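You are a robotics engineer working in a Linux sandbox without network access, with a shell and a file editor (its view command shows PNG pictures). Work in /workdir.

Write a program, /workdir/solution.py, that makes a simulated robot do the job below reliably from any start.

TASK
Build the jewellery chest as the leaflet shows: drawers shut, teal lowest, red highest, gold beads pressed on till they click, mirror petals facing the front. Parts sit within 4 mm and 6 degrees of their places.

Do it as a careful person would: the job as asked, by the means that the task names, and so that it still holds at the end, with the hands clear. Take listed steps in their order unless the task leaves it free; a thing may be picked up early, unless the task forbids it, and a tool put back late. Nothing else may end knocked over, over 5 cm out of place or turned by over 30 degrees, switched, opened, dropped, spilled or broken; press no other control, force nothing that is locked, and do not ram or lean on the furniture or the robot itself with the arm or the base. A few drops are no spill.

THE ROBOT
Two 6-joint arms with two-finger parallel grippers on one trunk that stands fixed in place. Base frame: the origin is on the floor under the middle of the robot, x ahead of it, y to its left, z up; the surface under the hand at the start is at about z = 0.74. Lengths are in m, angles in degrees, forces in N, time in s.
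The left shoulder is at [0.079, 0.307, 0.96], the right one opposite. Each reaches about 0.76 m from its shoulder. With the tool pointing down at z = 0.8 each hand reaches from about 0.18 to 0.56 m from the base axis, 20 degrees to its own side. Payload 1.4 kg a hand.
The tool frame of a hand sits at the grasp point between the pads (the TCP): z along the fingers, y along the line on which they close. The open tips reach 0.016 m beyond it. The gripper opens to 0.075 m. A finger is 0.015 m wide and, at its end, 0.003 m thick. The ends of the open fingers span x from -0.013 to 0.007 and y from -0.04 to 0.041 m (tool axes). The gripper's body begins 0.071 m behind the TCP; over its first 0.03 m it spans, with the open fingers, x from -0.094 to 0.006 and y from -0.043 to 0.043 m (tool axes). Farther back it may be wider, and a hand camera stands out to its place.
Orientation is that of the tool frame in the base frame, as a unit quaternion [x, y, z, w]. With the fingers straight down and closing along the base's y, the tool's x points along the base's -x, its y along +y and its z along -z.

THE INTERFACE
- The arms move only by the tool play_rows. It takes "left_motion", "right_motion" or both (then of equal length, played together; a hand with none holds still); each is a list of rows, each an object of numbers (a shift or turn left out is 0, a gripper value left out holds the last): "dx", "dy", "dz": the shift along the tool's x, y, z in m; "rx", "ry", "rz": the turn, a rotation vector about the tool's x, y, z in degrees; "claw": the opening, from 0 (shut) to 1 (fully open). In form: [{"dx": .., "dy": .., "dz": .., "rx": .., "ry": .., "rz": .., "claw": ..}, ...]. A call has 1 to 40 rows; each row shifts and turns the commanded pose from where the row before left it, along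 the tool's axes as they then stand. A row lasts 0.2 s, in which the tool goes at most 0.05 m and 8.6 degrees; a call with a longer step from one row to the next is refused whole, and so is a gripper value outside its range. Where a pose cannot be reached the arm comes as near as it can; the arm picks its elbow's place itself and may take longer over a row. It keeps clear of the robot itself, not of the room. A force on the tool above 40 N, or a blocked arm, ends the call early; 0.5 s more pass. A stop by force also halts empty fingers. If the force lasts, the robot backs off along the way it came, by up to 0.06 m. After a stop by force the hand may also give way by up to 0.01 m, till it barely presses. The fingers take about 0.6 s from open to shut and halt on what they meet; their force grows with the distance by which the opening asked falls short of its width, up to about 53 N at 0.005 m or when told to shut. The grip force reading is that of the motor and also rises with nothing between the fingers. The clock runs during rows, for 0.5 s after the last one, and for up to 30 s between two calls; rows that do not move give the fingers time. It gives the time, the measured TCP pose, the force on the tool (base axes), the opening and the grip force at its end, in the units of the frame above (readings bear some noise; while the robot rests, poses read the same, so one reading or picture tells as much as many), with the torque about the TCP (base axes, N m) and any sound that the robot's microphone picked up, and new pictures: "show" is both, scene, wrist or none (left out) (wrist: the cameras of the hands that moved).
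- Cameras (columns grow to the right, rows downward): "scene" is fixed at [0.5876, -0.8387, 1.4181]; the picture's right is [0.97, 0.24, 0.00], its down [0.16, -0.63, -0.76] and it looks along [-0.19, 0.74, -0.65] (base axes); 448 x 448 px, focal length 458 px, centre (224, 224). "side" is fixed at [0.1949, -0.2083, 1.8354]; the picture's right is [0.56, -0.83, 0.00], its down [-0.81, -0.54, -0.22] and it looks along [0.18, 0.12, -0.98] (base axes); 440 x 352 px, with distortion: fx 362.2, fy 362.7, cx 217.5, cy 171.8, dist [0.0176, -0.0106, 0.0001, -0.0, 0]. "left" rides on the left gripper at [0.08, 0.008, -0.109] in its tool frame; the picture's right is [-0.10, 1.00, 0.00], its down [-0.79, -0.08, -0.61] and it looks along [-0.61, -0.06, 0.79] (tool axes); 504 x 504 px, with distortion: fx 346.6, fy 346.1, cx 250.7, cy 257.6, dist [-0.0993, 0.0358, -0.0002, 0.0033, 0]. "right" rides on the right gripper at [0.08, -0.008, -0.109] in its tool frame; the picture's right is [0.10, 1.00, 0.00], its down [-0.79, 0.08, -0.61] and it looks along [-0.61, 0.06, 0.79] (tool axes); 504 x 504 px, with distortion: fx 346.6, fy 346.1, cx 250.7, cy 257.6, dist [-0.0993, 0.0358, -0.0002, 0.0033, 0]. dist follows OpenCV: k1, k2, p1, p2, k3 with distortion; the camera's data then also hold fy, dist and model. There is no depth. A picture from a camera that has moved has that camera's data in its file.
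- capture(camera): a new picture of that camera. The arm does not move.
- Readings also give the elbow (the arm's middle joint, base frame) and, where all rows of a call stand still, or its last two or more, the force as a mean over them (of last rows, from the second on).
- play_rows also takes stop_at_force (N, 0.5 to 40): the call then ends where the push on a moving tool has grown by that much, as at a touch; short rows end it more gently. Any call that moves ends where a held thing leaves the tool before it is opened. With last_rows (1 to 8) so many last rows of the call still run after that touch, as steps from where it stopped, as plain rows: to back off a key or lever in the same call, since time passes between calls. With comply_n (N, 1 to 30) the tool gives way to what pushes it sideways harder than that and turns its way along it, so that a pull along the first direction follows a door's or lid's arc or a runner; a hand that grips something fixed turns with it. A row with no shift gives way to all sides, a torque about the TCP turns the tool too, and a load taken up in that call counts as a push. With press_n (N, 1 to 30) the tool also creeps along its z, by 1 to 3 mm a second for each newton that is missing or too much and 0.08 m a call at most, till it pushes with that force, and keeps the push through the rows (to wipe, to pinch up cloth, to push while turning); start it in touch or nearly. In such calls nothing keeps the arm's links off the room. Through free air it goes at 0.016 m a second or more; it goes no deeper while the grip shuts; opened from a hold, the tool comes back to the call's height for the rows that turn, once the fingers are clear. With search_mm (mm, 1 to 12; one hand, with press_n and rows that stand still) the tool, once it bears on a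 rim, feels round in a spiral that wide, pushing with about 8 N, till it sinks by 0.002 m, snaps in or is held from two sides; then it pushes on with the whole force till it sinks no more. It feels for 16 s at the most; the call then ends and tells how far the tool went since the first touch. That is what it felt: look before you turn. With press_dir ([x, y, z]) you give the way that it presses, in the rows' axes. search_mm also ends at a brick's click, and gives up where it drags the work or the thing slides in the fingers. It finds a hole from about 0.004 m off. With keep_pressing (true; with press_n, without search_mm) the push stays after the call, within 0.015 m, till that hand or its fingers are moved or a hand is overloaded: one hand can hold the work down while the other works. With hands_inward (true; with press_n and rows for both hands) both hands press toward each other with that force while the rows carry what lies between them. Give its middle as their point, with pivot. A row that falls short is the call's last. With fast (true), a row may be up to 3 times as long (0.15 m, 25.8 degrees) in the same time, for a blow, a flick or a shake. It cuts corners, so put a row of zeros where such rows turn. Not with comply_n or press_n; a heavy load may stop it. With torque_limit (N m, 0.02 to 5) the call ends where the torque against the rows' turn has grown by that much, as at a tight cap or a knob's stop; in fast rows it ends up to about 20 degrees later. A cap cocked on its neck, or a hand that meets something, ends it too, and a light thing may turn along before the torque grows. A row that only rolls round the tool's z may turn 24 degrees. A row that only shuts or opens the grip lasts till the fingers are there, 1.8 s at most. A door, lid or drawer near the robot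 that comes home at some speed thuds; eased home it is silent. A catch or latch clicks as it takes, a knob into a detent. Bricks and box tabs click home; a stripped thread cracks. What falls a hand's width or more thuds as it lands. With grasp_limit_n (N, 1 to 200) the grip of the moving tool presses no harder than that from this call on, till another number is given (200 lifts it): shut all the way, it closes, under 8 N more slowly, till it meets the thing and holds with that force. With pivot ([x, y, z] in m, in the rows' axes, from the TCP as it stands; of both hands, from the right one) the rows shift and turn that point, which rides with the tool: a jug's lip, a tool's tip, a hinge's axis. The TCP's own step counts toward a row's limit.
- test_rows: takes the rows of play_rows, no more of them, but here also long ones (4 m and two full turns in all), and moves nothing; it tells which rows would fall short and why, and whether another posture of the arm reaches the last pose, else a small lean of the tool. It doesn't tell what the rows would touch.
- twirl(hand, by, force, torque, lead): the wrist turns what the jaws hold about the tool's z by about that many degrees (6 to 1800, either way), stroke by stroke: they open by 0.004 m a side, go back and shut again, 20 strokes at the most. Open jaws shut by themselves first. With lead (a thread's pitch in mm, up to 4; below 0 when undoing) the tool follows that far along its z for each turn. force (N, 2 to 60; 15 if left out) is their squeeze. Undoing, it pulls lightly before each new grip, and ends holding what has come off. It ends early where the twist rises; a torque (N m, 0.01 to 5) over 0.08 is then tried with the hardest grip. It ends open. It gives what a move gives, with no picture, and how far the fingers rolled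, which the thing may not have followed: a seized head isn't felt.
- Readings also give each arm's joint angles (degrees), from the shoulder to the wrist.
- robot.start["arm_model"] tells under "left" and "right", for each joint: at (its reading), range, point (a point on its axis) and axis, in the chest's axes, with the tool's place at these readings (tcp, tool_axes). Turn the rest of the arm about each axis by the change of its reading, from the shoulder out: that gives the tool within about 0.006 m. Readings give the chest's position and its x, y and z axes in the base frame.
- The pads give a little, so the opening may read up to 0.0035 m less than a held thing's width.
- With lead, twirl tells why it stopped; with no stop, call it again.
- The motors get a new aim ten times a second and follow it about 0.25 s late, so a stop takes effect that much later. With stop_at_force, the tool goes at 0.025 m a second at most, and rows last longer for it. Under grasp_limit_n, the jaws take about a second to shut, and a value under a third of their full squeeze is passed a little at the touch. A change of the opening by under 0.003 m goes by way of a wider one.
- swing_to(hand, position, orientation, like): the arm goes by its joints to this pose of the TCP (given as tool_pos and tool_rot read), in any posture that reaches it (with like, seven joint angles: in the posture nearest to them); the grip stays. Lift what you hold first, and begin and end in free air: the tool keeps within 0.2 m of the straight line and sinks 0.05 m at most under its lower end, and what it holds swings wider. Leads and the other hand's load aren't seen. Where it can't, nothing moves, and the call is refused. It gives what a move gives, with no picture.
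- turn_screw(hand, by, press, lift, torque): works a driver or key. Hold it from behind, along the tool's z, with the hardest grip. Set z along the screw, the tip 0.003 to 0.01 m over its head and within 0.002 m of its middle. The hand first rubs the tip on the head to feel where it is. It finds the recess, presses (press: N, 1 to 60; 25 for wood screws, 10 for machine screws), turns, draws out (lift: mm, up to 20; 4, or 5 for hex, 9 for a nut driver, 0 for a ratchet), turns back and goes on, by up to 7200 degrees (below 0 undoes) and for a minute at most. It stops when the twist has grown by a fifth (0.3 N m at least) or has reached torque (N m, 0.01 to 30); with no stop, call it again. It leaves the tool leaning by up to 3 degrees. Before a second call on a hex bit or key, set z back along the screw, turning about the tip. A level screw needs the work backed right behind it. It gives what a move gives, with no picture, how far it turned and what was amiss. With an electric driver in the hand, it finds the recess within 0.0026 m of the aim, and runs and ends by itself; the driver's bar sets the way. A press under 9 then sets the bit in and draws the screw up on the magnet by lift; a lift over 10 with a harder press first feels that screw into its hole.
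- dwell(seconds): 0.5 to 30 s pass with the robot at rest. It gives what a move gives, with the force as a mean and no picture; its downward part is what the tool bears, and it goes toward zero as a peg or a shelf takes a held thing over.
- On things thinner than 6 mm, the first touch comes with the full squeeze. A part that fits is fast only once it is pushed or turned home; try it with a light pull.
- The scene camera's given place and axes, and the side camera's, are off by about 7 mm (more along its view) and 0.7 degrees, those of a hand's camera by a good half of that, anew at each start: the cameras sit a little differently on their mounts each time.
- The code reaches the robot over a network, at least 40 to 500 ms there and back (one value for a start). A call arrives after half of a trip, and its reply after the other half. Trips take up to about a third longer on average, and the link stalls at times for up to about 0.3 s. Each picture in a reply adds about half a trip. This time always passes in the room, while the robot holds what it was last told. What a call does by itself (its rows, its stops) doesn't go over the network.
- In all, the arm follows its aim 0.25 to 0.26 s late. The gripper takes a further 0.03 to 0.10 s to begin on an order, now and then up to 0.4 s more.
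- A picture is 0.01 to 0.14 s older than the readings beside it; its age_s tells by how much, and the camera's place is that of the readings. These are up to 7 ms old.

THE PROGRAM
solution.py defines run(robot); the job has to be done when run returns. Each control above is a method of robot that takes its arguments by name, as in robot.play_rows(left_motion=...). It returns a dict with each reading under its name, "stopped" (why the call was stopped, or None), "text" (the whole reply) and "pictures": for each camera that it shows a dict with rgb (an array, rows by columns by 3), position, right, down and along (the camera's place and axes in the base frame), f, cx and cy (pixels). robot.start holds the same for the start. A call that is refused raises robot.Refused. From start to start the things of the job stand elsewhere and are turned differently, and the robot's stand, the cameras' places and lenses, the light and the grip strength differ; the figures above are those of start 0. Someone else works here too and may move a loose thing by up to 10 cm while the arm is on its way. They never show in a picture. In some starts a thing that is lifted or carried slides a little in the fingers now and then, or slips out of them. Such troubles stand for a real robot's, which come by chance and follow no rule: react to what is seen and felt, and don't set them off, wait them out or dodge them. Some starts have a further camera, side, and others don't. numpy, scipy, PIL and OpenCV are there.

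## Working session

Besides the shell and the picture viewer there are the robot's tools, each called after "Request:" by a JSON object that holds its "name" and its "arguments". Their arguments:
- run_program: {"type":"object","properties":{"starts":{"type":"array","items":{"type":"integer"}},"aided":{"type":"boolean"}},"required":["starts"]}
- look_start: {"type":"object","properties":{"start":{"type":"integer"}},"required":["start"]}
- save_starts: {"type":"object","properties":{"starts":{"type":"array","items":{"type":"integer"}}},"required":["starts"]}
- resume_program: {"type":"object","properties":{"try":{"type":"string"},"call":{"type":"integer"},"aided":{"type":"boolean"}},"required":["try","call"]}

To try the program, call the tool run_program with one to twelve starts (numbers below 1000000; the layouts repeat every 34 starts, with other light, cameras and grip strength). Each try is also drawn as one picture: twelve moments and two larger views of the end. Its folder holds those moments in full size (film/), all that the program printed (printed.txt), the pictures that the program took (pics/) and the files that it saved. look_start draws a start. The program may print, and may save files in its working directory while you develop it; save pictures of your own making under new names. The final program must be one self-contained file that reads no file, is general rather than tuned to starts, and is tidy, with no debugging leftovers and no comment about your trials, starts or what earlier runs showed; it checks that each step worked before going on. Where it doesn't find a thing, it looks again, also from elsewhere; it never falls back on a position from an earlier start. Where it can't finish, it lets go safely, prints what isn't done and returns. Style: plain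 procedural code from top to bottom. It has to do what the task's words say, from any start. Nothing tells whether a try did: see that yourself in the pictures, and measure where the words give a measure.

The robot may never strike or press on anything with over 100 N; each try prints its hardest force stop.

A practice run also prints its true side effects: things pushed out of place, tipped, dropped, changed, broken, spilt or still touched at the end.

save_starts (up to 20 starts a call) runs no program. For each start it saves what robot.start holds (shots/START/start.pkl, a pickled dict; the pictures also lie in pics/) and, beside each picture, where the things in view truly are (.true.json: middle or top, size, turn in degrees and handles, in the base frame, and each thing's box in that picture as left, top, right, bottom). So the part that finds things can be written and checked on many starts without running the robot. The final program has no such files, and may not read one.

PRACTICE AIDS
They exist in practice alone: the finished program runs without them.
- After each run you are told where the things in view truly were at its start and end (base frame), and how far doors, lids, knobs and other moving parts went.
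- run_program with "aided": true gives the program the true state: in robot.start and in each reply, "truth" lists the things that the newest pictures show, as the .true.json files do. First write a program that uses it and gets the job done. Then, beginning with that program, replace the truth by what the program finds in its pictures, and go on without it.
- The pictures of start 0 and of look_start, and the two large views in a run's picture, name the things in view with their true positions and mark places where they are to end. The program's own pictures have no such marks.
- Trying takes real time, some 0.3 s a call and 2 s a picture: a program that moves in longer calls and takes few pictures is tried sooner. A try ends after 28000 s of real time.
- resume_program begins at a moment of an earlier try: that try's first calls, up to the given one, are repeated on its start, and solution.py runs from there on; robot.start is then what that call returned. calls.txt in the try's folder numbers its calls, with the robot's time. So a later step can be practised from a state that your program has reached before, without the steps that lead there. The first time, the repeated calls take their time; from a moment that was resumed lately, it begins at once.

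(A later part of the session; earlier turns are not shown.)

```bash
cd /workdir; cat src/a_geom.py src/c_view.py src/d_shape.py src/j_survey.py; cat tmp/devlog.py; cat lg
```

```text
import numpy as np
import cv2
from scipy import ndimage
from scipy.spatial import ConvexHull
from scipy.spatial.transform import Rotation

# Lengths are in mm, angles in degrees, poses are 4 x 4 matrices.  The work frame is that of the
# project board: the origin lies on its surface under the middle of the plinth's jig, x points
# away from the robot and z up.

HANDS = ("left", "right")
OTHER = {"left": "right", "right": "left"}
X, Y, Z = np.eye(3)


# ---------------------------------------------------------------- poses (single or stacked)

def turn(vector):
    """Rotation matrix of a rotation vector."""
    vector = np.array(vector, float)
    return Rotation.from_rotvec(vector.reshape(-1, 3), degrees=True).as_matrix().reshape(vector.shape + (3,))


def turn_of(R):
    """Rotation vector of a rotation matrix."""
    return Rotation.from_matrix(R[..., :3, :3].reshape(-1, 3, 3)).as_rotvec(degrees=True).reshape(R.shape[:-2] + (3,))


def pose(position=(0, 0, 0), R=np.eye(3)):
    position = np.asarray(position, float)
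    T = np.zeros(np.broadcast_shapes(position.shape[:-1], R.shape[:-2]) + (4, 4))
    T[..., :3, :3], T[..., :3, 3], T[..., 3, 3] = R, position, 1
    return T


def inverse(T):
    return np.linalg.inv(T)


def apply(T, points):
    points = np.asarray(points, float)
    return points @ T[..., :3, :3].swapaxes(-1, -2) + (T[..., :3, 3] if T.ndim == 2 else T[..., None, :3, 3])


def shifted(T, shift):
    return pose(T[..., :3, 3] + shift, T[..., :3, :3])


def nudged(T, step):
    """T shifted by step[:3] and turned about its own origin by step[3:], in the outer axes."""
    step = np.asarray(step, float)
    return pose(T[..., :3, 3] + step[..., :3], turn(step[..., 3:]) @ T[..., :3, :3])


def difference(A, B):
    """The step that nudges B to A."""
    return np.concatenate([A[..., :3, 3] - B[..., :3, 3],
                           turn_of(A[..., :3, :3] @ B[..., :3, :3].swapaxes(-1, -2))], -1)


def length(vector):
    return np.linalg.norm(vector, axis=-1)


def unit(vector):
    return vector / length(vector)[..., None]


def cross(a, b):
    """Cross product along the last axis; much quicker than numpy's for small arrays."""
    return a[..., [1, 2, 0]] * b[..., [2, 0, 1]] - a[..., [2, 0, 1]] * b[..., [1, 2, 0]]


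def tool_pose(position, yaw=0.0, pitch=0.0, roll=0.0):
    """Fingers down, pitched away from the hand camera, then turned about the vertical."""
    return pose(position, turn(Z * yaw) @ turn(-Y * pitch) @ turn(X * roll) @ np.diag([-1.0, 1, -1]))


def part_pose(position, yaw=0.0):
    return pose(position, turn(Z * yaw))


# ---------------------------------------------------------------- pictures

GRID = 20.0
GRID_PHASE = np.array([2.0, 0.0])


def new_view(picture):
    """A picture with its lens data, and the camera's pose in the robot's frame as it is given."""
    lens = np.array([[picture["f"], 0, picture["cx"]], [0, picture.get("fy", picture["f"]), picture["cy"]], [0, 0, 1.0]])
    rgb = np.ascontiguousarray(picture["rgb"][..., :3])
    return {"rgb": rgb, "log": np.log(cv2.GaussianBlur(rgb.astype(np.float32), (0, 0), 0.7) + 12),
            "lens": lens, "dist": np.array(picture.get("dist", np.zeros(5)), float),
            "given": given_pose(picture)}


def rays_of(view, pixels):
    """Directions, in the camera's axes, in which these pixels look."""
    flat = cv2.undistortPointsIter(np.asarray(pixels, float).reshape(-1, 1, 2), view["lens"], view["dist"],
                                   None, None, (3, 20, 1e-9)).reshape(-1, 2)
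    return np.c_[flat, np.ones(len(flat))]


def pixels_of(view, points, camera=None):
    """Where points of the work frame show in the picture."""
    local = apply(inverse(view["pose"] if camera is None else camera), points)
    depth = np.maximum(local[..., 2], 1.0)
    x, y = local[..., 0] / depth, local[..., 1] / depth
    (k1, k2, p1, p2, k3), lens = view["dist"], view["lens"]
    r2 = np.minimum(x * x + y * y, 2.0)
    scale = 1 + r2 * (k1 + r2 * (k2 + r2 * k3))
    return np.stack([lens[0, 0] * (x * scale + 2 * p1 * x * y + p2 * (r2 + 2 * x * x)) + lens[0, 2],
                     lens[1, 1] * (y * scale + 2 * p2 * x * y + p1 * (r2 + 2 * y * y)) + lens[1, 2]], -1)


def sample(image, pixels):
    """Interpolated values of an image at an array of pixels."""
    pixels = np.asarray(pixels, np.float32)
    flat = pixels.reshape(-1, 2)
    flat = np.pad(flat, ((0, -len(flat) % 256 or 256), (0, 0))).reshape(-1, 256, 2)
    values = cv2.remap(image, flat[..., 0], flat[..., 1], cv2.INTER_LINEAR, borderMode=cv2.BORDER_REPLICATE)
    return values.reshape((-1,) + image.shape[2:])[:pixels.size // 2].reshape(pixels.shape[:-1] + image.shape[2:])


def in_picture(view, pixels, margin=3):
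    rows, columns = view["rgb"].shape[:2]
    return ((pixels > margin) & (pixels < np.array([columns, rows]) - 1 - margin)).all(-1)


def pale_lines(view):
    """Points on thin pale lines over an even, cool ground, with the lines' normals."""
    grey = np.log(view["rgb"].astype(np.float32).mean(2) + 8)
    gx, gy, xx, xy, yy = (ndimage.gaussian_filter(grey, 1.2, order=order)
                          for order in ((0, 1), (1, 0), (0, 2), (1, 1), (2, 0)))
    half = np.hypot((xx - yy) / 2, xy)
    across, along = (xx + yy) / 2 - half, (xx + yy) / 2 + half
    angle = np.arctan2(2 * xy, xx - yy) / 2 + np.pi / 2
    nx, ny = np.cos(angle), np.sin(angle)
    offset = -(gx * nx + gy * ny) / np.minimum(across, -1e-6)
    crest = (across < -0.008) & (np.abs(along) < -0.35 * across) & (np.abs(offset) * np.maximum(abs(nx), abs(ny)) <= 0.5)
    rows, columns = np.nonzero(crest)
    normals = np.c_[nx[crest], ny[crest]]
    pixels = np.c_[columns, rows] + offset[crest][:, None] * normals
    one, middle, two = (sample(view["log"], pixels + side * normals) for side in (-3.5, 0, 3.5))
    ground = (one + two) / 2
    contrast = (middle - ground).mean(1)
    good = (in_picture(view, pixels, 4) & (np.abs(one - two).max(1) < 0.09) & (contrast > 0.025) & (contrast < 0.5)
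            & (ground[:, 0] - ground[:, 2] < 0.25))
    return pixels[good], normals[good]


def grid_fit(view, pixels, normals, guess, spread):
    """The camera's pose from the board's grid, up to whole squares, and its weight matrix.

    spread tells how far off the guess may be in mm and degrees.  Gives None without enough grid."""
    if len(pixels) < 80:
        return None
    rays = rays_of(view, pixels)
    planes = unit(cross(rays, rays_of(view, pixels + normals[:, ::-1] * [-1, 1])))
    R, centre = guess[:3, :3], guess[:3, 3].copy()
    for width in np.geomspace(max(0.04, np.radians(3 * spread[1])), 0.03, 10):
        outer = planes @ R.T
        across = (np.abs(outer[:, 1]) > np.abs(outer[:, 0])).astype(int)
        miss, A = outer[np.arange(len(outer)), 1 - across], cross(outer, np.eye(3)[1 - across])
        trust, prior = (1 + (miss / width) ** 2) ** -2, 100 / spread[1] ** 4
        pull = prior * np.radians(turn_of(R @ guess[:3, :3].T))
        R = turn(-np.degrees(np.linalg.solve(A.T @ (A * trust[:, None]) + prior * np.eye(3), A.T @ (trust * miss) + pull))) @ R
    outer = rays @ R.T
    keep = (np.abs(miss) < 0.12) & (outer[:, 2] < -0.15 * length(outer))
    rays, across, slopes = rays[keep], across[keep], outer[keep, :2] / -outer[keep, 2:]
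    if len(rays) < 80:
        return None
    apart = length(slopes[::len(rays) // 40, None] - slopes) * centre[2]
    apart = apart[np.minimum(*[((apart < 45) & (across == k)).sum(1) for k in (0, 1)]).argmax()]
    heights = centre[2] + np.arange(-3 * spread[0], 3 * spread[0] + 0.1, 0.5)
    waves = np.stack([np.exp(2j * np.pi / GRID * heights[:, None] * slopes[(apart < 60) & (across == k), k]).sum(1)
                      for k in (0, 1)], 1)
    best = np.abs(waves).sum(1).argmax()
    place = GRID_PHASE - np.angle(waves[best]) * GRID / (2 * np.pi)
    centre = np.r_[place + GRID * np.round((centre[:2] - place) / GRID), heights[best]]
    each, phase, direction = np.arange(len(rays)), GRID_PHASE[across], np.eye(3)[1 - across]
    for reach, width in zip((60, 60, 80, 110, 150, 200, 280, 900, 900, 900), (6, 4, 4, 3, 3, 3, 3, 2, 1.5, 1.5)):
        outer = rays @ R.T
        hit = centre[across] - centre[2] * outer[each, across] / outer[:, 2]
        to_line = np.zeros_like(outer)
        to_line[each, across], to_line[:, 2] = np.round((hit - phase) / GRID) * GRID + phase - centre[across], -centre[2]
        plane = cross(to_line, direction)
        scale = view["lens"][0, 0] / length((plane @ R)[:, :2])
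        miss = (plane * outer).sum(1) * scale
        A = np.c_[cross(outer, direction), np.radians(cross(outer, plane))] * scale[:, None]
        trust = np.clip(1 - (miss / width) ** 2, 0, 1) ** 2 * (apart < reach)
        H = A.T @ (A * trust[:, None])
        step = -np.linalg.solve(H + np.diag([0.02] * 3 + [1.0] * 3), A.T @ (trust * miss))
        centre, R = centre + step[:3], turn(step[3:]) @ R
    hits = np.abs(miss) < 0.8
    if hits.mean() < 0.75 or min((hits & (across == k)).sum() for k in (0, 1)) < 30:
        return None
    return pose(centre, R), H


# ---------------------------------------------------------------- shapes made of convex pieces

def box(x, y, z):
    return np.array([[a, b, c] for a in x for b in y for c in z], float)


def plate(outline, y):
    """An outline of (half width, height) pairs, mirrored in x, between two values of y."""
    return np.array([[side * half, b, z] for half, z in outline for side in (-1, 1) for b in y], float)


def lathed(outline, sides=16):
    """An outline of (radius, height) pairs, turned about z."""
    angles = np.arange(sides) * 2 * np.pi / sides
    return np.array([[r * np.cos(a), r * np.sin(a), z] for r, z in outline for a in angles])


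def spaced(a, b, step):
    count = max(1, int(round(length(b - a) / step)))
    return a + (np.arange(count)[:, None] + 0.5) / count * (b - a)


def colour_of(colour, normal):
    return "card" if colour == "faced" and abs(normal[1]) < 0.9 else colour


def new_shape(pieces, marks=(), step=3.0):
    """Planes, edge points and face points of (colour, corners) pieces; marks are openings on faces.

    A row of edges holds a point, the edge's direction, and the normals of the two faces there.
    A colour that is "faced" is so on its two broad sides only, and plain card around the rim."""
    planes, edges, faces = [], [], []
    for colour, corners in list(pieces) + list(marks):
        hull = ConvexHull(corners)
        normals, own = hull.equations[:, :3], np.unique(hull.equations.round(5) + 0.0, axis=0)
        planes.append(own)
        for i, triangle in enumerate(hull.simplices):
            for k, j in enumerate(hull.neighbors[i]):
                a, b = corners[np.delete(triangle, k)]
                if j > i and normals[i] @ normals[j] < 0.999 and length(b - a) > 0.8:
                    colours = [colour_of(colour, normal) for normal in normals[[i, j]]]
                    edges += [(len(planes) - 1, colours, [p, unit(b - a), normals[i], normals[j]]) for p in spaced(a, b, step)]
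        for plane in own if len(planes) <= len(pieces) else []:
            rim = corners[np.abs(corners @ plane[:3] + plane[3]) < 0.01]
            u = unit(rim[1] - rim[0])
            axes = np.array([u, cross(plane[:3], u)])
            low, high = ((rim - rim[0]) @ axes.T).min(0), ((rim - rim[0]) @ axes.T).max(0)
            spots = np.stack(np.meshgrid(*[spaced(low[[k]], high[[k]], 2 * step) for k in (0, 1)]), -1).reshape(-1, 2)
            spots = rim[0] + spots @ axes
            spots = spots[(spots @ own[:, :3].T + own[:, 3]).max(1) < 0.01]
            faces += [(colour, [p, plane[:3]]) for p in (spots if len(spots) else [rim.mean(0)])]
    most = max(map(len, planes))
    corners = np.vstack([corners for _, corners in pieces])
    shape = {"planes": np.array([np.resize(own, (most, 4)) for own in planes[:len(pieces)]]),
             "pieces": [each for _, each in pieces], "corners": corners, "low": corners.min(0), "high": corners.max(0)}
    owner, colours, edges = (np.array(column) for column in zip(*edges))
    across = 0.3 * (edges[:, 2] - edges[:, 3])
    bare = np.minimum(distance_to(shape, edges[:, 0] + across), distance_to(shape, edges[:, 0] - across)) > 0.001
    bare |= (owner >= len(pieces)) & (distance_to(shape, edges[:, 0]) > 0.01)
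    shape["edges"], shape["edge colours"] = edges[bare], colours[bare]
    colours, faces = (np.array(column) for column in zip(*faces))
    bare = distance_to(shape, faces[:, 0] + 0.2 * faces[:, 1]) > 0.1
    shape["faces"], shape["face colours"] = faces[bare], colours[bare]
    shape["skin"] = np.vstack([corners, shape["edges"][::2, 0], shape["faces"][::2, 0]])
    return shape


def distance_to(shape, points):
    """At least this far are points, given in the shape's frame, from it; below zero inside."""
    planes = shape["planes"]
    heights = points @ planes[..., :3].reshape(-1, 3).T + planes[..., 3].ravel()
    return heights.reshape((len(points),) + planes.shape[:2]).max(2).min(1)


def clearance(points, bodies, enough=30.0):
    """Each point's distance from the nearest of the (shape, pose) bodies, up to `enough`."""
    flat = points.reshape(-1, 3)
    gaps, low, high = np.full(len(flat), float(enough)), flat.min(0), flat.max(0)
    for shape, T in bodies:
        corners = apply(T, shape["corners"])
        if (corners.min(0) - enough < high).all() and (corners.max(0) + enough > low).all():
            near = np.nonzero(((flat > corners.min(0) - enough) & (flat < corners.max(0) + enough)).all(1))[0]
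            gaps[near] = np.minimum(gaps[near], distance_to(shape, apply(inverse(T), flat[near])))
    return gaps.reshape(points.shape[:-1])


def hidden(points, eye, bodies, margin):
    """Which of the points the bodies, grown by the margin, hide from the eye."""
    blocked, rays = np.zeros(len(points), bool), unit(points - eye)
    for shape, T in bodies:
        middle, radius = apply(T, (shape["low"] + shape["high"]) / 2) - eye, length(shape["high"] - shape["low"]) / 2
        near = np.nonzero(~blocked & (length(cross(rays, middle)) < radius + 5))[0]
        normals, offsets = shape["planes"][..., :3], shape["planes"][..., 3] - margin
        here = np.tensordot(apply(inverse(T), points[near]), normals, (1, 2)) + offsets
        there = normals @ apply(inverse(T), eye) + offsets
        share = here / np.where(here == there, 1e-9, here - there)
        enter = np.where(here > 0, np.where(there < 0, share, 2), 0).max(2)
        leave = np.where((here <= 0) & (there > 0), share, 1).min(2)
        blocked[near] = (enter < leave).any(1)
    return blocked


# ---------------------------------------------------------------- getting one's bearings

def measure_seat(arm, picture):
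    """Where the camera sits on the hand, from the open fingertips in its picture."""
    tips = new_shape([piece for side in (-1, 1) for piece in finger_pieces(side, arm["gap"])[:2]], step=1.5)
    tips.update({key: tips[key][tips["edges"][:, 0, 2] > -20] for key in ("edges", "edge colours")})
    view = dict(new_view(picture), pose=arm["camera"])
    T, support = fit_bodies([(view, [])], [(tips, np.eye(4))], np.diag([4.0, 4, 4, 0, 0, 0]) ** 2)
    if support > 0.45:
        arm["usual"][SEAT][:3] = arm["error"][SEAT][:3] = -T[:3, 3]
        arm["spread"][SEAT][:3] = 0.3


def survey(world):
    """Finds the board with each hand's camera, and takes a first measure of each arm's errors."""
    for hand in HANDS:
        measure_seat(world["arms"][hand], world["robot"].start["pictures"][hand])
        resync(world, hand)
    for hand in ("right", "left"):
        arm, other, side = world["arms"][hand], world["arms"][OTHER[hand]], 1 if hand == "left" else -1
        park(world, OTHER[hand])
        for x, y in ((0, 0), (0, 120 * side), (-60, -100 * side), (60, 0), (-60, 220 * side)):
            if not arm["sightings"]:
                look_at(world, hand, (x, y, 22), steep=55, distance=330)
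        if not arm["sightings"]:
            return False
        if not other["sightings"]:
            for k in (12, 13, 17):
                other["usual"][k] = other["error"][k] = arm["error"][k]
            other["spread"][12:14] = 20
            other["doubt"] = np.diag(other["spread"] ** 2)
        look_at(world, hand, (0, 0, 22), heading=-70 * side, steep=55, distance=230)
        look_at(world, hand, (0, 0, 22), heading=0, steep=40, distance=220)
    return True
import pickle, traceback, time, base64, zlib
np.set_printoptions(suppress=True,precision=2,linewidth=200)
VIEWS=[]; DEPTH=[0]; W=[None]
LOG=open('log.txt','w')
def P(*a): print(' '*DEPTH[0]+'%.0f'%(W[0]['reply']['t'] if W[0] else 0),*a,file=LOG,flush=True)
def said(world):
    r=world['reply']; return [l for l in r['text'].split('\n') if l and not l.startswith(('left_','right_','t:','chest','left joints','right joints','truth'))]
def show_truth(world,*keys):
    for t in world['reply'].get('truth',[]):
        if any(k in t['name'] for k in keys): print('   truth',t['name'],t['centre'],t['size'],t['yaw'],t['tilt'],t['foot_top_z'])
def brief(x):
    if isinstance(x,np.ndarray) and x.shape==(4,4): return 'T'+brief(np.r_[x[:3,3],turn_of(x)])
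    if isinstance(x,np.ndarray) and x.shape==(6,6): return 'sd'+brief(np.sqrt(np.abs(np.diag(x))))
    if isinstance(x,np.ndarray): return str(x.round(1).tolist()).replace(', ',' ').replace('-0.0','0').replace('.0','') if x.size<8 else 'arr'
    if isinstance(x,(float,np.floating)): return '%.2f'%x
    if isinstance(x,(str,int,bool,np.bool_)) or x is None: return str(x)
    if isinstance(x,tuple): return '('+','.join(map(brief,x))+')'
    return '.'
def traced(name,enter=True):
    f=globals()[name]
    def g(*a,**k):
        if enter: P('>',name,*[brief(x) for x in a if brief(x)!='.'])
        DEPTH[0]+=1; t=time.process_time()
        try: r=f(*a,**k)
        finally: DEPTH[0]-=1
        t=time.process_time()-t
        if not enter or r is False: P('<',name,*([] if enter else [x for x in a if isinstance(x,str)]),brief(r),'cpu %.1f'%t if t>3 else '')
        return r
    globals()[name]=g
_look=look
def look(world,hand,*a,**k):
    v=_look(world,hand,*a,**k); arm=world['arms'][hand]
    VIEWS.append({**{k:v[k] for k in('rgb','pose','lens','dist','camera','placed','doubt','hand')},'ground':world.get(hand+' ground'),'state':state_of(world),'t':world['reply']['t'],'truth':world['reply'].get('truth')})
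    VIEWS[-1]['hand']=[T for _,T in v['hand']]; v['no']=len(VIEWS)-1
    P(f'look#{len(VIEWS)-1}',hand[0],'' if v['placed'] else 'UNPLACED',brief(v.get('miss')))
    return v
_fit=fit_bodies
def fit_bodies(sights,bodies,doubt):
    r=_fit(sights,bodies,doubt); kind=lambda sh:([k for k,s in SHAPES.items() if s is sh]+['?'])[0]
    P('fit',*[v.get('no') for v,_ in sights],kind(bodies[0][0]),brief(difference(r[0],bodies[0][1])),'%.2f'%r[1])
    for view,_ in sights:
        if 'no' in view: VIEWS[view['no']].setdefault('fits',[]).append((view['pose'],[(kind(sh),r[0]@inverse(bodies[0][1])@T) for sh,T in bodies]))
    return r
_note=note
def note(world,reply):
    W[0]=world; r=_note(world,reply); s=[l for l in said(world) if not l.startswith(('Moved','ok','done'))]
    if reply.get('stopped') or any(k in reply.get('text','') for k in ('click','thud','short by','sound','heard','left the')): P('!!',reply.get('stopped'),s,*([brief(a['q']) for a in world['arms'].values()] if 'short by' in reply['text'] else []))
    return r
_stroke=stroke
def stroke(world,hand,T,way,back,beyond=0.0):
    r=_stroke(world,hand,T,way,back,beyond); n,job=CUR; Tn=tool_at(world['arms'][hand])
    tip=apply(Tn@inverse(T),job['mouth'])-job['mouth'] if beyond else None
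    P('stroke',hand[0],brief(difference(Tn,T)),'' if r else 'FAILED',*(['tip',brief(tip)] if beyond else [])); return r
_claw=set_claw
def set_claw(world,hand,gap):
    _claw(world,hand,gap); P('claw',hand,brief(float(gap)),'->',brief(world['arms'][hand]['gap']))
_plan=plan
def plan(world,name,*a):
    t=time.process_time(); st=_plan(world,name,*a)
    P('plan',name,'%.1fs'%(time.process_time()-t),st and [(s['hand'],*s['grasp'][:3,3].round().astype(int).tolist(),*s['grasp'][:3,2].round(1).tolist(),int(s['width'])) for s in st]); return st
_shove=shove
def shove(world,hand,way,distance,most):
    global play
    old=play; arm=world['arms'][hand]; T0=tool_at(arm)
    def play(w,h,aims,*a,**k):
        r=old(w,h,aims,*a,**k); P('  push',brief(difference(tool_at(arm),T0)),'lead',brief(difference(tool_at(arm,arm['aim']-arm['bias']),tool_at(arm))),'F',w['reply'][h+'_contact_force']); return r
    P('shove',brief(float(distance)))
    try: return _shove(world,hand,way,distance,most)
    finally: play=old
def state_of(world):
    return pickle.loads(pickle.dumps({**{k:v for k,v in world.items() if k not in('robot','reply','parts') and 'grasps' not in k},'parts':{n:{k:v for k,v in p.items() if k!='shape'} for n,p in world['parts'].items()}}))
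_peck=peck
def peck(world,name,job,*a):
    r=_peck(world,name,job,*a); P('pecked',brief(difference(pose_of(world,name),a[0]))); return r
def restore(robot,state):
    w={'chance':np.random.default_rng(0),**state,'robot':robot}; w['parts']={n:dict(p,shape=SHAPES[p['kind']]) for n,p in state['parts'].items()}; note(w,robot.start); return w
for _n in ('find','pick','hand_over','put','take_aim','peck','grip','let_go','press','seat','rub','drive','set_down'): traced(_n)
for _n in ('travel',): 
    _tr=travel
    def travel(*a,**k):
        r=_tr(*a,**k)
        if not r: P('travel FAILED',a[1])
        return r
_insp=inspect
def inspect(world,name,job,goal):
    r=_insp(world,name,job,goal); P('inspect',brief(r),brief(difference(world['parts'][name]['pose'],goal))); return r
CHECK={}; CUR=[None,None]
_mount=mount
def mount(world,name,job):
    CHECK[name]=(world['reply']['t'],state_of(world)); P('=====',name)
    CUR[:]=name,job
    if name==globals().get('STOP'): return False
    r=_mount(world,name,job)
    if not r and ('bead' in name or 'petal' in name):
        print('Not done:',name)
        if world['parts'][name]['holder']: set_down(world,name)
        return True
    return r
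_run=run
def run(robot):
    try:
        if 'RESUME' in globals():
            first,state=pickle.loads(zlib.decompress(base64.b64decode(RESUME))); world=restore(robot,state)
            jobs=leaflet(); names=list(jobs)
            if state.get('resync'):
                for h in HANDS: resync(world,h)
            for name in names[names.index(first):]:
                if not mount(world,name,jobs[name]): print('Not done:',name); break
            for hand in HANDS: park(world,hand)
        else: _run(robot)
    except Exception: print(traceback.format_exc()[-450:])
    pickle.dump(VIEWS,open('views.pkl','wb')); pickle.dump(CHECK,open('check.pkl','wb'))
TRIES=3
#!/bin/bash
# lg RUN [from-pattern] : compact log (free strokes hidden)
f=$(ls /workdir/runs/$1*/log.txt | head -1)
awk -v p="${2:-.}" '$0~p{on=1} on' $f | grep -v 'stroke . \[[^t]*$' | grep -v '> grip\|> let_go' | cut -c1-${W:-130} | head -${3:-70}
```

```bash
cd /workdir; W=140 ./lg 034_start72 "===== second bead" 130
```

```text
951 ===== second bead
951 plan second bead 1.5s [('right', 1, 0, 12, -0.3, 0.0, -1.0, 18)]
951 > pick second bead
 966 look#60 r  [0.7 -0.4 -0.1 0.1 0.3 0]
 966 fit 60 bead [0.5 -0.2 -0.3 0 0 0] 1.00
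  974 claw right 0.00 -> 16.70
976 > put second bead T[-49 0 74.5 -35.2 -84.9 35.2]
 990 > take_aim second bead T[-49 0 74.5 -35.2 -84.9 35.2]
  990 look#61 r  [-0.4 1.1 -0.3 0 -0.1 0.1]
  990 fit 61 purple [-0.6 0 0.3 0 -0.1 -0.2] 0.80
  994 look#62 l  [-0.6 -1.6 -0.2 0 0.2 -0.3]
  994 fit 62 purple [2.2 -0.5 0.7 0 0.1 1.1] 0.75
  994 fit 61 62 bead [-3.2 -1.1 -0.8 0 0 0] 0.83
 1005 > peck second bead T[-49 0 74.5 -35.2 -84.9 35.2] arr
  1007 stroke r [7.3 0.1 0.5 -0.1 0.1 0.2]  tip [7.3 0.2 0.5]
  1007 pecked [-2.2 0.2 0.5 -0.1 0.1 0.2]
 1007 > drive second bead T[-49 0 74.5 -35.2 -84.9 35.2]
  1007 shove 8.18
  1008 !! None ['heard: snap']
  1008   push [2.1 -0.3 0.3 -0.5 0 -0.2] lead [4.7 0.3 -3.3 -0.1 0.5 0.5] F [-4.1, -0.2, 2.2]
  1012 claw right 38.40 -> 38.40
1014 > seat second bead T[-49 0 74.5 -35.2 -84.9 35.2]
 1014 look#63 l  [-0.6 -1.3 -0.2 0 0.1 -0.2]
 1014 fit 63 plinth [0.6 0.7 0 0 0.2 0] 0.84
 1014 fit 63 bead [1.3 -0.2 1.1 0 0 0] 0.98
 1014 inspect 0.45 [-0.4 -0.2 1.1 0 0 0]
1014 ===== third bead
1014 plan third bead 2.1s [('right', 1, 0, 12, -0.3, 0.0, -1.0, 18)]
1014 > pick third bead
 1029 look#64 r  [1.1 1.9 0.9 -0.1 0.1 0.1]
 1029 fit 64 bead [0.8 -0.2 0 0 0 0] 0.87
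  1045 claw right 0.00 -> 16.60
1048 > put third bead T[-49 0 110.5 0 -90 0]
 1060 > take_aim third bead T[-49 0 110.5 0 -90 0]
  1060 look#65 r  [-0.6 2.7 -1.1 0 -0.1 -0.3]
  1060 fit 65 red [2.7 -1.2 -1.1 0.2 -0.1 0.3] 0.77
  1066 look#66 l  [0.4 1.1 -0.5 -0.3 0 0.2]
  1066 fit 66 red [2.4 -0.1 0.9 0 0.1 1.2] 1.00
  1066 fit 65 66 bead [-1.8 0.1 0.8 0 0 0] 0.72
 1069 > peck third bead T[-49 0 110.5 0 -90 0] arr
  1071 stroke r [6.8 0.2 -0.4 0.2 0.2 0.3]  tip [6.8 0.3 -0.5]
  1071 pecked [-2.7 0.3 -0.5 0.2 0.2 0.3]
 1071 > drive third bead T[-49 0 110.5 0 -90 0]
  1071 shove 8.67
  1072   push [2.6 0.1 -1 -0.1 0.2 0.1] lead [4 -0.2 -1.9 -0.5 0.3 0.2] F [-3.3, 0.1, 0.8]
  1073   push [4.2 -0.1 -1.8 -0.3 0.7 0] lead [4.9 -0.1 -0.7 -0.2 -0.3 0.3] F [-1.6, -0.6, 2.4]
  1074   push [9 0 -1.3 -0.3 0.4 0.3] lead [5.2 -0.3 -0.5 0 -0.3 0] F [-3.5, -0.8, 2.6]
  1074 > rub right [1 0 0] 0
  1077 shove -1.87
  1078   push [2.5 0.1 0.3 -0.1 0.3 0.1] lead [4 -0.3 -3.3 -0.4 0.2 0.2] F [-3.4, -0.6, -0.1]
  1078 > rub right [1 0 0] 0
  1081 shove -6.45
  1082   push [3 0.3 2 0.2 -0.3 0] lead [3.5 -0.6 -5 -0.7 0.8 0.3] F [-3.4, -1.2, 1.9]
  1082 > rub right [1 0 0] 0
 1084 < drive False 
 1090 > take_aim third bead T[-49 0 110.5 0 -90 0]
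  1090 look#67 r  [-0.6 2.4 -1.1 0 0 -0.1]
  1090 fit 67 red [-3.4 -0.2 0.3 -0.1 -0.2 0] 0.67
  1097 look#68 l  [0 0.4 0 0 -0.1 0.1]
  1097 fit 68 red [0.1 -0.7 0.3 0.1 -0.1 0.4] 0.48
  1097 fit 67 68 bead [-0.1 0.1 0.3 0 0 0] 0.57
 1104 > peck third bead T[-49 0 110.5 0 -90 0] arr
  1106 stroke r [7.9 0.6 0.7 0.2 -0.2 -0.1]  tip [7.9 0.6 0.7]
  1106 pecked [-1.6 0.6 0.7 0.2 -0.2 -0.1]
 1106 > drive third bead T[-49 0 110.5 0 -90 0]
  1106 shove 7.56
  1108   push [5.4 -0.2 -0.1 -0.1 0 0.1] lead [1.2 0.1 -2.8 -0.5 0.5 0.2] F [-3.0, -1.1, 2.8]
  1109   push [11.2 0.8 4.1 0.3 -0.7 0] lead [0.7 -0.8 -7 -0.9 1.1 0.2] F [-4.0, -0.3, 2.8]
  1109 > rub right [1 0 0] 0
  1111 shove -6.16
  1112   push [3.4 0.2 2.7 -0.1 -0.3 -0.1] lead [3.2 -0.4 -5.6 -0.4 0.8 0.3] F [-3.6, -1.3, 1.2]
  1112 > rub right [1 0 0] 0
  1115 shove -13.46
  1116   push [4.5 0.3 3.3 -0.1 -0.4 0] lead [2.1 -0.5 -6.3 -0.4 0.9 0.3] F [-3.1, -1.5, 0.5]
  1116 > rub right [1 0 0] 0
 1119 < drive False 
 1125 > take_aim third bead T[-49 0 110.5 0 -90 0]
  1125 look#69 r  [-0.7 1.9 -0.7 0 -0.1 -0.1]
  1125 fit 69 red [-1 -2.8 0.7 0.3 0 0.2] 0.50
  1132 look#70 l  [-0.1 1.1 0 -0.2 0.2 0.1]
  1132 fit 70 red [8 0.3 0 0 0.3 0] 0.55
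  1132 fit 69 70 bead [-1 -0.1 -0.8 0 0 0] 0.61
 1135 > peck third bead T[-49 0 110.5 0 -90 0] arr
  1137 stroke r [7 -0.2 0.6 0 0.2 0.1]  tip [7 -0.1 0.5]
  1137 pecked [-2.5 -0.1 0.5 0 0.2 0.1]
 1137 > drive third bead T[-49 0 110.5 0 -90 0]
  1137 shove 8.55
  1138   push [4 0.1 0.6 0.1 -0.2 0.1] lead [2.6 -0.2 -3.5 -0.6 0.7 0.2] F [-3.8, 0.3, 1.5]
  1139   push [8.8 0.8 4.1 0.3 -0.7 0.1] lead [1.7 -1 -7.3 -0.8 1.3 0.1] F [-2.3, 0.2, 1.9]
  1139 > rub right [1 0 0] 0
  1142 shove -2.10
  1143   push [2.9 0 2.1 -0.1 -0.3 -0.1] lead [3.7 -0.2 -5 -0.4 0.8 0.3] F [-4.1, 0.0, 2.0]
  1143 > rub right [1 0 0] 0
  1145 shove -7.49
  1146   push [2.3 -0.4 1.5 -0.1 -0.2 0.1] lead [4.3 0.2 -4.4 -0.5 0.7 0.2] F [-3.1, -0.6, 0.3]
  1146 > rub right [1 0 0] 0
 1149 < drive False 
1153 < put False cpu 11.4
1153 plan third bead 1.4s None
1153 > set_down third bead
 1162 !! None ['heard: thud']
  1166 claw right 30.60 -> 30.50
1169 > find third bead
 1177 look#71 r  [-1 -0.2 -0.4 0 -0.1 -0.1]
 1177 fit 71 bead [-5.5 2.8 -0.5 0 0 0] 0.55
1177 plan third bead 1.3s [('right', -1, 0, 12, 0.3, 0.0, -1.0, 18)]
1177 > pick third bead
 1186 look#72 r  [-0.5 -0.4 -0.2 -0.2 0 -0.1]
 1186 fit 72 bead [1.7 -1.5 0.2 0 0 0] 0.48
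  1194 claw right 0.00 -> 0.20
   1196 claw right 40.00 -> 39.80
 1198 < grip False 
1198 < pick False 
1198 ===== first short petal
1198 plan first short petal 1.9s [('right', 0, -4, 31, 0.0, 0.5, -0.9, 26)]
1198 > pick first short petal
 1212 look#73 r  [1.7 -1.4 0.6 0.1 0 0]
 1212 fit 73 short [0.3 0.2 -0.1 -0.2 -0.1 0.5] 0.92
  1222 claw right 0.00 -> 26.80
1224 > put first short petal T[18 -36.5 152.5 0 0 -90]
 1234 > take_aim first short petal T[18 -36.5 152.5 0 0 -90]
  1234 look#74 r  [0.5 -0.5 -1 0 -0.2 -0.1]
  1234 fit 74 top [0.8 -0.4 0.1 0 0.1 0.1] 0.61
  1240 look#75 l  [0 1.7 0.5 0 0 0.2]
  1240 fit 75 top [1.1 0.1 0.8 0.1 0 -0.9] 0.19
  1245 look#76 l  [-1.3 0.5 1 0 -0.1 0.2]
  1245 fit 76 top [0.4 0 0.3 0 0 -0.3] 0.35
  1249 look#77 l  [-2.9 0.7 1.5 0.2 0 0.3]
  1249 fit 77 top [1.3 -0.1 0.9 0.1 0.1 0.2] 0.21
  1249 fit 74 short [0.8 0.4 0.8 0.4 1.5 -0.1] 0.81
```

```bash
cd /workdir; W=140 ./lg 034_start69 "===== second side" 70; cat src/b_arm.py | head -125
```

```text
120 ===== second side panel
120 plan second side panel 0.6s [('right', -24, 0, 95, 0.7, 0.0, -0.7, 5), ('left', 24, 0, 95, -1.0, 0.0, -0.3, 5)]
120 > pick second side panel
 137 look#15 r  [-1.5 1.9 -1.8 0.1 0 0.3]
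 137 fit 15 side [0.5 0.1 0.1 0.1 0.2 0] 0.86
  142 claw right 0.00 -> 4.40
144 > hand_over second side panel
 156 look#16 l  [2.9 4.1 -0.3 0 0.5 0.1]
 156 fit 16 side [2.5 -3.7 -0.5 -0.3 0 -0.6] 0.90
 165 look#17 l  [-6.9 4.9 1.5 0.4 -0.9 0.5]
 165 fit 17 side [0.4 0.2 0.3 1 -0.2 -0.2] 0.76
  172 claw left 0.00 -> 4.50
  174 claw right 26.40 -> 26.30
176 > put second side panel T[1.5 -44 22 0 0 180]
 195 > take_aim second side panel T[1.5 -44 22 0 0 180]
  195 look#18 l UNPLACED None
  195 fit 18 plinth [1.9 2.1 1.7 0.1 0 0] 0.91
  203 look#19 r  [0.9 -2.5 0 0 -0.1 -0.4]
  203 fit 19 plinth [0.6 -0.3 0 0 0.1 -0.1] 0.96
  203 fit 18 19 side [-1.4 -1 0.2 -0.5 0.4 0.6] 0.86
 210 > peck second side panel T[1.5 -44 22 0 0 180] arr
  212 stroke l [1.6 -1.2 1 -0.8 -0.7 0.6]  tip [3 -2.4 1.3]
  212 > rub left [0 0 -1] -3
  215 pecked [2.8 -1.6 5.3 -1 -0.7 0.7]
 215 > drive second side panel T[1.5 -44 22 0 0 180]
  215 shove 7.34
  216   push [-0.3 0 -0.8 -0.1 -0.3 0.3] lead [-2 1.7 -10.8 0.3 0.4 -0.1] F [0.7, -0.8, 0.0]
  217   push [0.6 0.9 -1.7 -0.3 -0.6 0.5] lead [-2.9 1 -14.3 0.5 0.8 -0.4] F [-0.8, 0.6, 2.9]
  218   push [0.6 0.7 -1.9 -0.3 -0.8 0.7] lead [-3.1 0.9 -16.5 0.5 1.2 -0.8] F [-1.6, 2.6, 3.4]
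  218 > rub left [0 0 -1] 0
  220 shove 5.35
  221   push [-0.9 0.5 -0.2 0.1 -0.6 0.1] lead [-1.4 1.3 -11.4 0 0.6 0.2] F [-1.3, 0.1, 1.8]
  222   push [-0.9 0.4 -0.6 0 -0.5 0.2] lead [-1.1 1.3 -14.7 0.1 0.8 0.1] F [-3.2, 2.4, 1.6]
  223   push [-0.9 0.8 -0.8 0 -0.7 0.3] lead [-0.9 0.8 -16.5 0 1.1 -0.2] F [-2.0, 3.1, 3.7]
  223 > rub left [0 0 -1] 0
  226 shove 5.07
  227   push [-1.3 0 0.9 0.2 -0.2 -0.2] lead [-1 1.8 -12.5 0 0.3 0.4] F [0.3, 0.1, 1.8]
  228   push [-0.7 0.3 0 0.2 -0.3 0.1] lead [-1.2 1.6 -14.2 -0.1 0.4 0.2] F [-1.7, 2.6, 3.4]
  228   push [-0.7 0.3 -0.1 0.2 -0.4 0.3] lead [-0.9 1.6 -16.6 -0.2 0.6 0] F [-2.3, 3.0, 4.2]
  228 > rub left [0 0 -1] 0
 231 < drive False 
 239 > take_aim second side panel T[1.5 -44 22 0 0 180]
  239 look#20 l UNPLACED None
  239 fit 20 plinth [0.1 -2 -1.8 -0.1 0.1 -0.2] 0.25
  244 look#21 r  [-1.9 -0.6 -1 0 0 -0.3]
  244 fit 21 plinth [0.1 -0.3 0 0 0 0] 0.16
  248 look#22 r  [-0.8 0.3 -0.6 0.1 0 0]
  248 fit 22 plinth [-0.2 -0.3 -0.1 0 0 -0.1] 0.20
  253 look#23 r  [0 -1.2 -0.2 0 -0.1 -0.1]
  253 fit 23 plinth [0.3 -0.3 0 0 0 -0.2] 0.19
 257 > take_aim second side panel T[1.5 -44 22 0 0 180]
  257 look#24 l UNPLACED None
  257 fit 24 plinth [0.3 -0.1 -0.7 -0.1 0 -0.5] 0.25
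  261 look#25 r  [-1.3 1 -0.4 0.1 0.1 0]
  261 fit 25 plinth [0 -0.1 0 0 0 -0.1] 0.28
  266 look#26 r  [1.6 -1.5 -0.2 0.1 0 -0.1]
  266 fit 26 plinth [-1.3 -0.3 0 0 0 0] 0.27
  269 look#27 r  [0.2 -1.3 -0.3 0 0.2 -0.1]
  269 fit 27 plinth [0.3 -0.6 -0.1 0 0 0.2] 0.30
272 < put False cpu 14.4
272 plan second side panel 0.5s [('left', 24, 0, 94, -1.0, 0.0, -0.2, 4)]
272 > put second side panel T[1.5 -44 22 0 0 180]
 283 > take_aim second side panel T[1.5 -44 22 0 0 180]
  283 look#28 l UNPLACED None
  283 fit 28 plinth [0.2 0.4 1.3 0.1 -0.1 -0.1] 0.28
  288 look#29 r  [-1.1 -0.1 -0.1 0 -0.1 -0.1]
  288 fit 29 plinth [0.7 -0.1 0 0 0 -0.3] 0.23
  290 look#30 r  [-1.3 -0.4 -0.4 0 0.1 -0.2]
  290 fit 30 plinth [0.7 -0.2 0 0 0 -0.2] 0.21
  295 look#31 r  [-0.2 -0.8 0.3 -0.1 -0.1 -0.2]


# ---------------------------------------------------------------- the arms and their errors

# Joint angles count from the posture with the upper arm upright and the forearm and the fingers
# pointing ahead.  LINKS leads from each joint to the next in that posture, and last to the TCP.
AXES = np.array([Z, Y, Y, Y, Z, X])
LINKS = np.array([[20, 0, 0], [0, 0, 264], [245, 0, 60], [74, 0, 0], [0, 0, 0], [166.3, 0, -44]])
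TOOL = turn(Y * 90)
# The elbow is kept well bent: nearly straight, it is not where its reading says.
LIMITS = np.array([[-140, 140], [-88, 118], [-54, 85], [-88, 88], [-88, 88], [-118, 118]])
STRAIGHT_ELBOW = -76.2

# What is learnt about an arm from its camera's pictures, with its spread before the first one:
# joint offsets, sag per N m, place and tilt of the arm's base, and the camera's seat on the hand.
OFFSET, SAG, BASE, SEAT = slice(0, 6), slice(6, 12), slice(12, 18), slice(18, 24)
USUAL_ERROR = np.r_[np.zeros(6), 0, 0.04, 0.08, 0.3, 1.0, 0, np.zeros(12)]
ERROR_SPREAD = np.r_[0.7, 0.8, 0.8, 3.5, 2, 3, 0.001, 0.04, 0.06, 0.3, 0.5, 0.001,
                     80, 100, 8, 0.5, 1.0, 1.5, 4, 4, 4, 0.4, 0.4, 0.4]


def new_arm(start, hand):
    chest = pose(1000 * np.array(start["chest position"]), np.array(start["chest axes"], float).T)
    foot = apply(chest, 1000 * np.array(start["arm_model"][hand]["point"][0]) * [1, 1, 0])
    reading = read_pose(start, hand)
    return {"name": hand, "foot": pose(foot, turn(turn_of(chest))), "board": np.eye(4),
            "camera": inverse(reading) @ given_pose(start["pictures"][hand]),
            "error": USUAL_ERROR.copy(), "usual": USUAL_ERROR.copy(), "doubt": np.diag(ERROR_SPREAD ** 2),
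            "spread": ERROR_SPREAD.copy(), "sightings": []}


def read_pose(reply, hand):
    return pose(1000 * np.array(reply[hand + "_tool_pos"]), Rotation.from_quat(reply[hand + "_tool_rot"]).as_matrix())


def given_pose(picture):
    axes = np.array([picture["right"], picture["down"], picture["along"]], float).T
    return pose(1000 * np.array(picture["position"], float), turn(turn_of(axes)))


def forward(base, q):
    """Tool pose at joint angles q, and the pose of each link with its origin in its joint."""
    turns, T, links = pose(R=turn(np.asarray(q)[..., None] * AXES)), base, []
    for i in range(6):
        links.append(T @ turns[..., i, :, :])
        T = links[-1] @ pose(LINKS[i])
    return T @ pose(R=TOOL), np.stack(links, -3)


def joints_for(base, T):
    """Joint angles for a tool pose.  Beyond reach the elbow's angle goes on past straight."""
    T = inverse(base) @ T @ pose(R=TOOL.T) @ pose(-LINKS[5])
    x, y, z = np.moveaxis(T[..., :3, 3], -1, 0)
    swivel = np.degrees(np.arctan2(y, x))
    R = turn(-swivel[..., None] * Z) @ T[..., :3, :3]
    dip, side = np.arctan2(-R[..., 2, 0], R[..., 0, 0]), np.arcsin(np.clip(R[..., 1, 0], -1, 1))
    roll = np.arctan2(-R[..., 1, 2], R[..., 1, 1])
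    out, up = np.hypot(x, y) - LINKS[0, 0] - LINKS[3, 0] * np.cos(dip), z + LINKS[3, 0] * np.sin(dip)
    upper, fore = length(LINKS[1]), length(LINKS[2])
    cosine = (out ** 2 + up ** 2 - upper ** 2 - fore ** 2) / (2 * upper * fore)
    bend = np.arccos(np.clip(cosine, -1, 1))
    shoulder = np.degrees(np.arctan2(out, up) - np.arctan2(fore * np.sin(bend), upper + fore * np.cos(bend)))
    elbow = np.degrees(bend) + STRAIGHT_ELBOW
    return np.stack([swivel, shoulder, elbow - 100 * np.maximum(cosine - 1, 0), np.degrees(dip) - shoulder - elbow,
                     np.degrees(side), np.degrees(roll)], -1)


def gravity_torques(q):
    tool, links = forward(np.eye(4), q)
    points, axes = links[..., :3, 3], (links[..., :3, :3] @ AXES[..., None])[..., 0]
    shares = np.array([[0, .5, .5, 0, 0, 0], [0, 0, .5, .5, 0, 0], [0, 0, 0, .3, .7, 0], [0, 0, 0, 0, 0, 1]])
    centres = np.concatenate([shares @ points, apply(tool, [[-40, 0, -90]])], -2)
    borne = np.triu(np.ones((6, 5)), -1) * 9.81 * np.array([1.3, 1.0, 0.4, 0.4, 0.6])
    return (axes * cross(borne @ centres - borne.sum(1)[:, None] * points, -Z)).sum(-1) / 1000


def true_base(arm):
    return inverse(arm["board"]) @ nudged(arm["foot"], arm["error"][BASE])


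def bend_of(arm, q):
    """How far the joints truly are from their readings."""
    return arm["error"][OFFSET] + arm["error"][SAG] * gravity_torques(q)


def camera_seat(arm):
    return nudged(np.eye(4), arm["error"][SEAT]) @ arm["camera"]


def twists(points, axes, at):
    """Shift of the point `at` and turn, per degree about each of the axes (as columns)."""
    return np.vstack([np.radians(cross(axes, at - points)).T, axes.T])


def true_camera(arm, q):
    """The camera's pose in the work frame at joint angles as read, and its slopes by the errors."""
    base = true_base(arm)
    tool, links = forward(base, q + bend_of(arm, q))
    camera = tool @ camera_seat(arm)
    by_joint = twists(links[:, :3, 3], (links[:, :3, :3] @ AXES[..., None])[..., 0], camera[:3, 3])
    outer = inverse(arm["board"])[:3, :3]
    by_base, by_seat = (np.hstack([np.vstack([R, 0 * R]), twists(T[None, :3, 3], R.T, camera[:3, 3])])
                        for T, R in ((base, outer), (tool, tool[:3, :3])))
    return camera, np.hstack([by_joint, by_joint * gravity_torques(q), by_base, by_seat])


def learn_errors(arm):
    """Fits the arm's errors to all sightings: camera poses found on the board, with their weights."""
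    for _ in range(4):
        H = np.diag(arm["spread"] ** -2.0)
        g = H @ (arm["usual"] - arm["error"])
        for q, seen, weight in arm["sightings"]:
            camera, A = true_camera(arm, q)
            miss = difference(seen, camera)
            trust = 1 / (1 + miss @ weight @ miss / 30) if len(arm["sightings"]) > 4 else 1
            H, g = H + trust * A.T @ weight @ A, g + trust * A.T @ weight @ miss
        step = np.linalg.solve(H, g)
        arm["error"] = arm["error"] + step
        if np.abs(step).max() < 0.2:
            break
    arm["doubt"] = np.linalg.inv(H)
```

```bash
cd /workdir; cat tmp/sub.py; cat tmp/blind.py; cat tmp/plans.py; grep -h "plan teal" runs/034*/log.txt; cat tmp/t30.py
```

```text
def sub(p,*pairs):
    p='/workdir/'+p; s=open(p).read()
    for a,b in zip(pairs[::2],pairs[1::2]):
        assert a in s,(p,a); s=s.replace(a,b)
    open(p,'w').write(s)
def swap(p,name,new):
    "replaces a top-level function"
    import re
    p='/workdir/'+p; s=open(p).read(); i=s.index('def '+name+'('); m=re.search(r'\n\n\n(?=\S)',s[i:]); j=i+m.start()+1 if m else len(s)
    open(p,'w').write(s[:i]+new.strip('\n')+'\n'+s[j:])
"blind kinematic run: python blind.py start... [-v] [-f job]"
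exec(open('/workdir/dev.py').read())
import time
FRICTION[:]=0
args=sys.argv[1:]; VERB='-v' in args
FROM=args[args.index('-f')+1] if '-f' in args else None
ROWS=[0]; EXPECT=[0]; NOTES=[]; LOOKS=[0]
def play(world,hand,aims,claw=None,**o):
    a=world['arms'][hand]; a['aim']=np.array(aims[-1]); a['q']=a['aim']-a['bias']; ROWS[0]+=len(aims)+3
    if claw is not None: a['gap']=max(claw,EXPECT[0]) if claw==0 else claw
    return True
def resync(w,h): pass
def look(world,hand): LOOKS[0]+=1; return {'placed':True,'camera':hand,'hand':[],'pose':true_camera(world['arms'][hand],world['arms'][hand]['q'])[0]}
def refit(world,view,name,doubt,T=None,**k): return world['parts'][name]['pose'] if T is None else T
def see_held(*a,**k): return np.True_
def anchor(*a): return np.bool_(np.random.rand()<0.7)
def shove(world,hand,way,distance,most):
    a=world['arms'][hand]; held=held_by(world,hand)
    d=min(distance,(JOB['goal']-pose_of(world,held[0]))[:3,3]@way) if held else distance-3
    world['snapped']=bool(held) and JOB['snaps']
    play(world,hand,[joints_to(a,shifted(tool_at(a),d*way))+a['bias']]); return d
_grip=grip
def grip(world,name,step,opening):
    EXPECT[0]=step['width']-.5
    try: return _grip(world,name,step,opening)
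    finally: EXPECT[0]=0
CPU={}
def wrap(n,bad=lambda r:r is None or r is False):
    f=globals()[n]
    def g(*a,**k):
        t=time.process_time(); r=f(*a,**k); CPU[n]=CPU.get(n,0)+time.process_time()-t
        if bad(r): NOTES.append(n+' FAILED')
        if n=='plan' and r: NOTES.append(' '.join('%s%s'%(s['hand'][0],s['grasp'][:3,3].round().astype(int).tolist()) for s in r).replace(', ',' ')+' %.0fs'%(time.process_time()-t))
        return r
    globals()[n]=g
for n in ('travel','viewpoint','look_aslant','plan','press','pick','hand_over','put','seat','arrive'): wrap(n)
def blind_world(s,seed=0):
    class R: start=load(s)
    w=new_world(R); org=origin(s); rng=np.random.default_rng(s+seed); w['reply']={'text':''}
    for a in w['arms'].values(): a['board']=pose(org); a['stray']=False; a['error'][OFFSET]=rng.normal(size=6)*ERROR_SPREAD[OFFSET]
    beads=[n for n in STREWN if 'bead' in n]; tb=[]
    for t in truth(s):
        c=np.array(t['centre'])*1000-org
        if 'chest top' in t['name']: w['parts']['top']['pose']=part_pose(c*(1,1,0),t['yaw']+90)
        if 'bead' in t['name']: tb.append(c)
    for n,c in zip(beads,sorted(tb,key=lambda c:-c[1])): w['parts'][n]['pose']=part_pose((c[0],c[1],7.5))
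    for p in w['parts'].values(): p['known']=p['sure']=True
    return w,org
TRIES=1; cache={}
if __name__=='__main__':
  for s in [int(a) for a in args if a.isdigit()]:
    w,org=blind_world(s); w.update(cache); CPU.clear(); ROWS[0]=LOOKS[0]=0; out=[]; on=FROM is None
    for h in HANDS: park(w,h)
    for name,JOB in leaflet().items():
        on=on or name.startswith(FROM); NOTES.clear()
        ok=mount(w,name,JOB) if on else True
        if VERB and on or not ok or any('FAILED' in n for n in NOTES): out.append('   %-18s %s %s'%(name,'ok' if ok else 'NOT DONE',' | '.join(NOTES)))
        w['parts'][name].update(pose=JOB['goal'],holder=None)
        if not ok:
            for h in HANDS: a=w['arms'][h]; a['q']=a['aim']=np.array([20 if h=='left' else -20,-15,0,75,0,0.])
    print(s,org.round(),between_arms(w).round(),'robot %.0fs looks %d cpu'%(ROWS[0]*.2,LOOKS[0]),{k:int(CPU[k]) for k in ('travel','viewpoint','plan')}); print('\n'.join(out),flush=True)
    cache={k:v for k,v in w.items() if 'grasps' in k}
"plans only, on many layouts"
import sys; A=sys.argv[1:]; sys.argv=['x']; __name__='x'
exec(open('/workdir/tmp/blind.py').read())
J=leaflet(); cache={}
for s in map(int,A):
    w,org=blind_world(s%34,seed=s); w.update(cache); out=[]
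    for h in HANDS: a=w['arms'][h]; a['q']=a['aim']=np.array([20 if h=='left' else -20,-15,0,75,0,0.])
    for n,j in J.items():
        r=plan(w,n,j); out.append(''.join(x['hand'][0] if x['width']<25 else x['hand'][0].upper() for x in r) if r else 'FAIL'); w['parts'][n]['pose']=j['goal']
    print(s,org[:2].round(),' '.join(out),flush=True); cache={k:v for k,v in w.items() if 'grasps' in k}
600 plan teal drawer 2.0s [('right', 18, -38, 34, 0.0, 0.0, -1.0, 3), ('left', -22, 2, 19, 0.8, -0.3, -0.5, 6)]
670 plan teal drawer 0.2s [('left', -22, 2, 19, 0.8, -0.3, -0.5, 4)]
670 plan teal drawer 0.3s [('left', -22, 2, 19, 0.8, -0.3, -0.5, 4)]
534 plan teal drawer 1.4s [('right', -21, 0, 23, 0.6, 0.0, -0.8, 6)]
543 plan teal drawer 1.6s [('left', 13, 38, 33, 0.8, 0.0, -0.6, 3)]
578 plan teal drawer 0.5s [('right', 13, 38, 33, 0.8, 0.0, -0.6, 3)]
594 plan teal drawer 0.4s [('right', -21, 0, 23, 0.6, 0.0, -0.8, 6)]
exec(open('/workdir/dev.py').read())
ims=[];lab=[]
for run,i,name in zip(sys.argv[1::3],sys.argv[2::3],sys.argv[3::3]):
    v0=views(run)[int(i)]; w,v=revive(v0); name=[n for n in w['parts'] if n.startswith(name)][0]; p=w['parts'][name]
    cam,bodies=v0['fits'][-1]; v['pose']=cam; T=bodies[0][1]
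    scr=screens_in(w,v,[name]); free=1-silhouette(v,scr)
    print(run,i,name,colour_match(v,p['shape'],T[None],free),v0['ground'])
    ims.append(shown(v0,1)); lab.append(run+' '+i)
    L=v['like']; ims.append((255*np.clip(np.dstack([L['card']+L['red'],L['marble']+L['teal'],L['purple']+L['teal']]),0,1)*(.4+.6*free[...,None])).astype(np.uint8)); lab.append('')
save(grid(ims,4,lab),'a.png')
```

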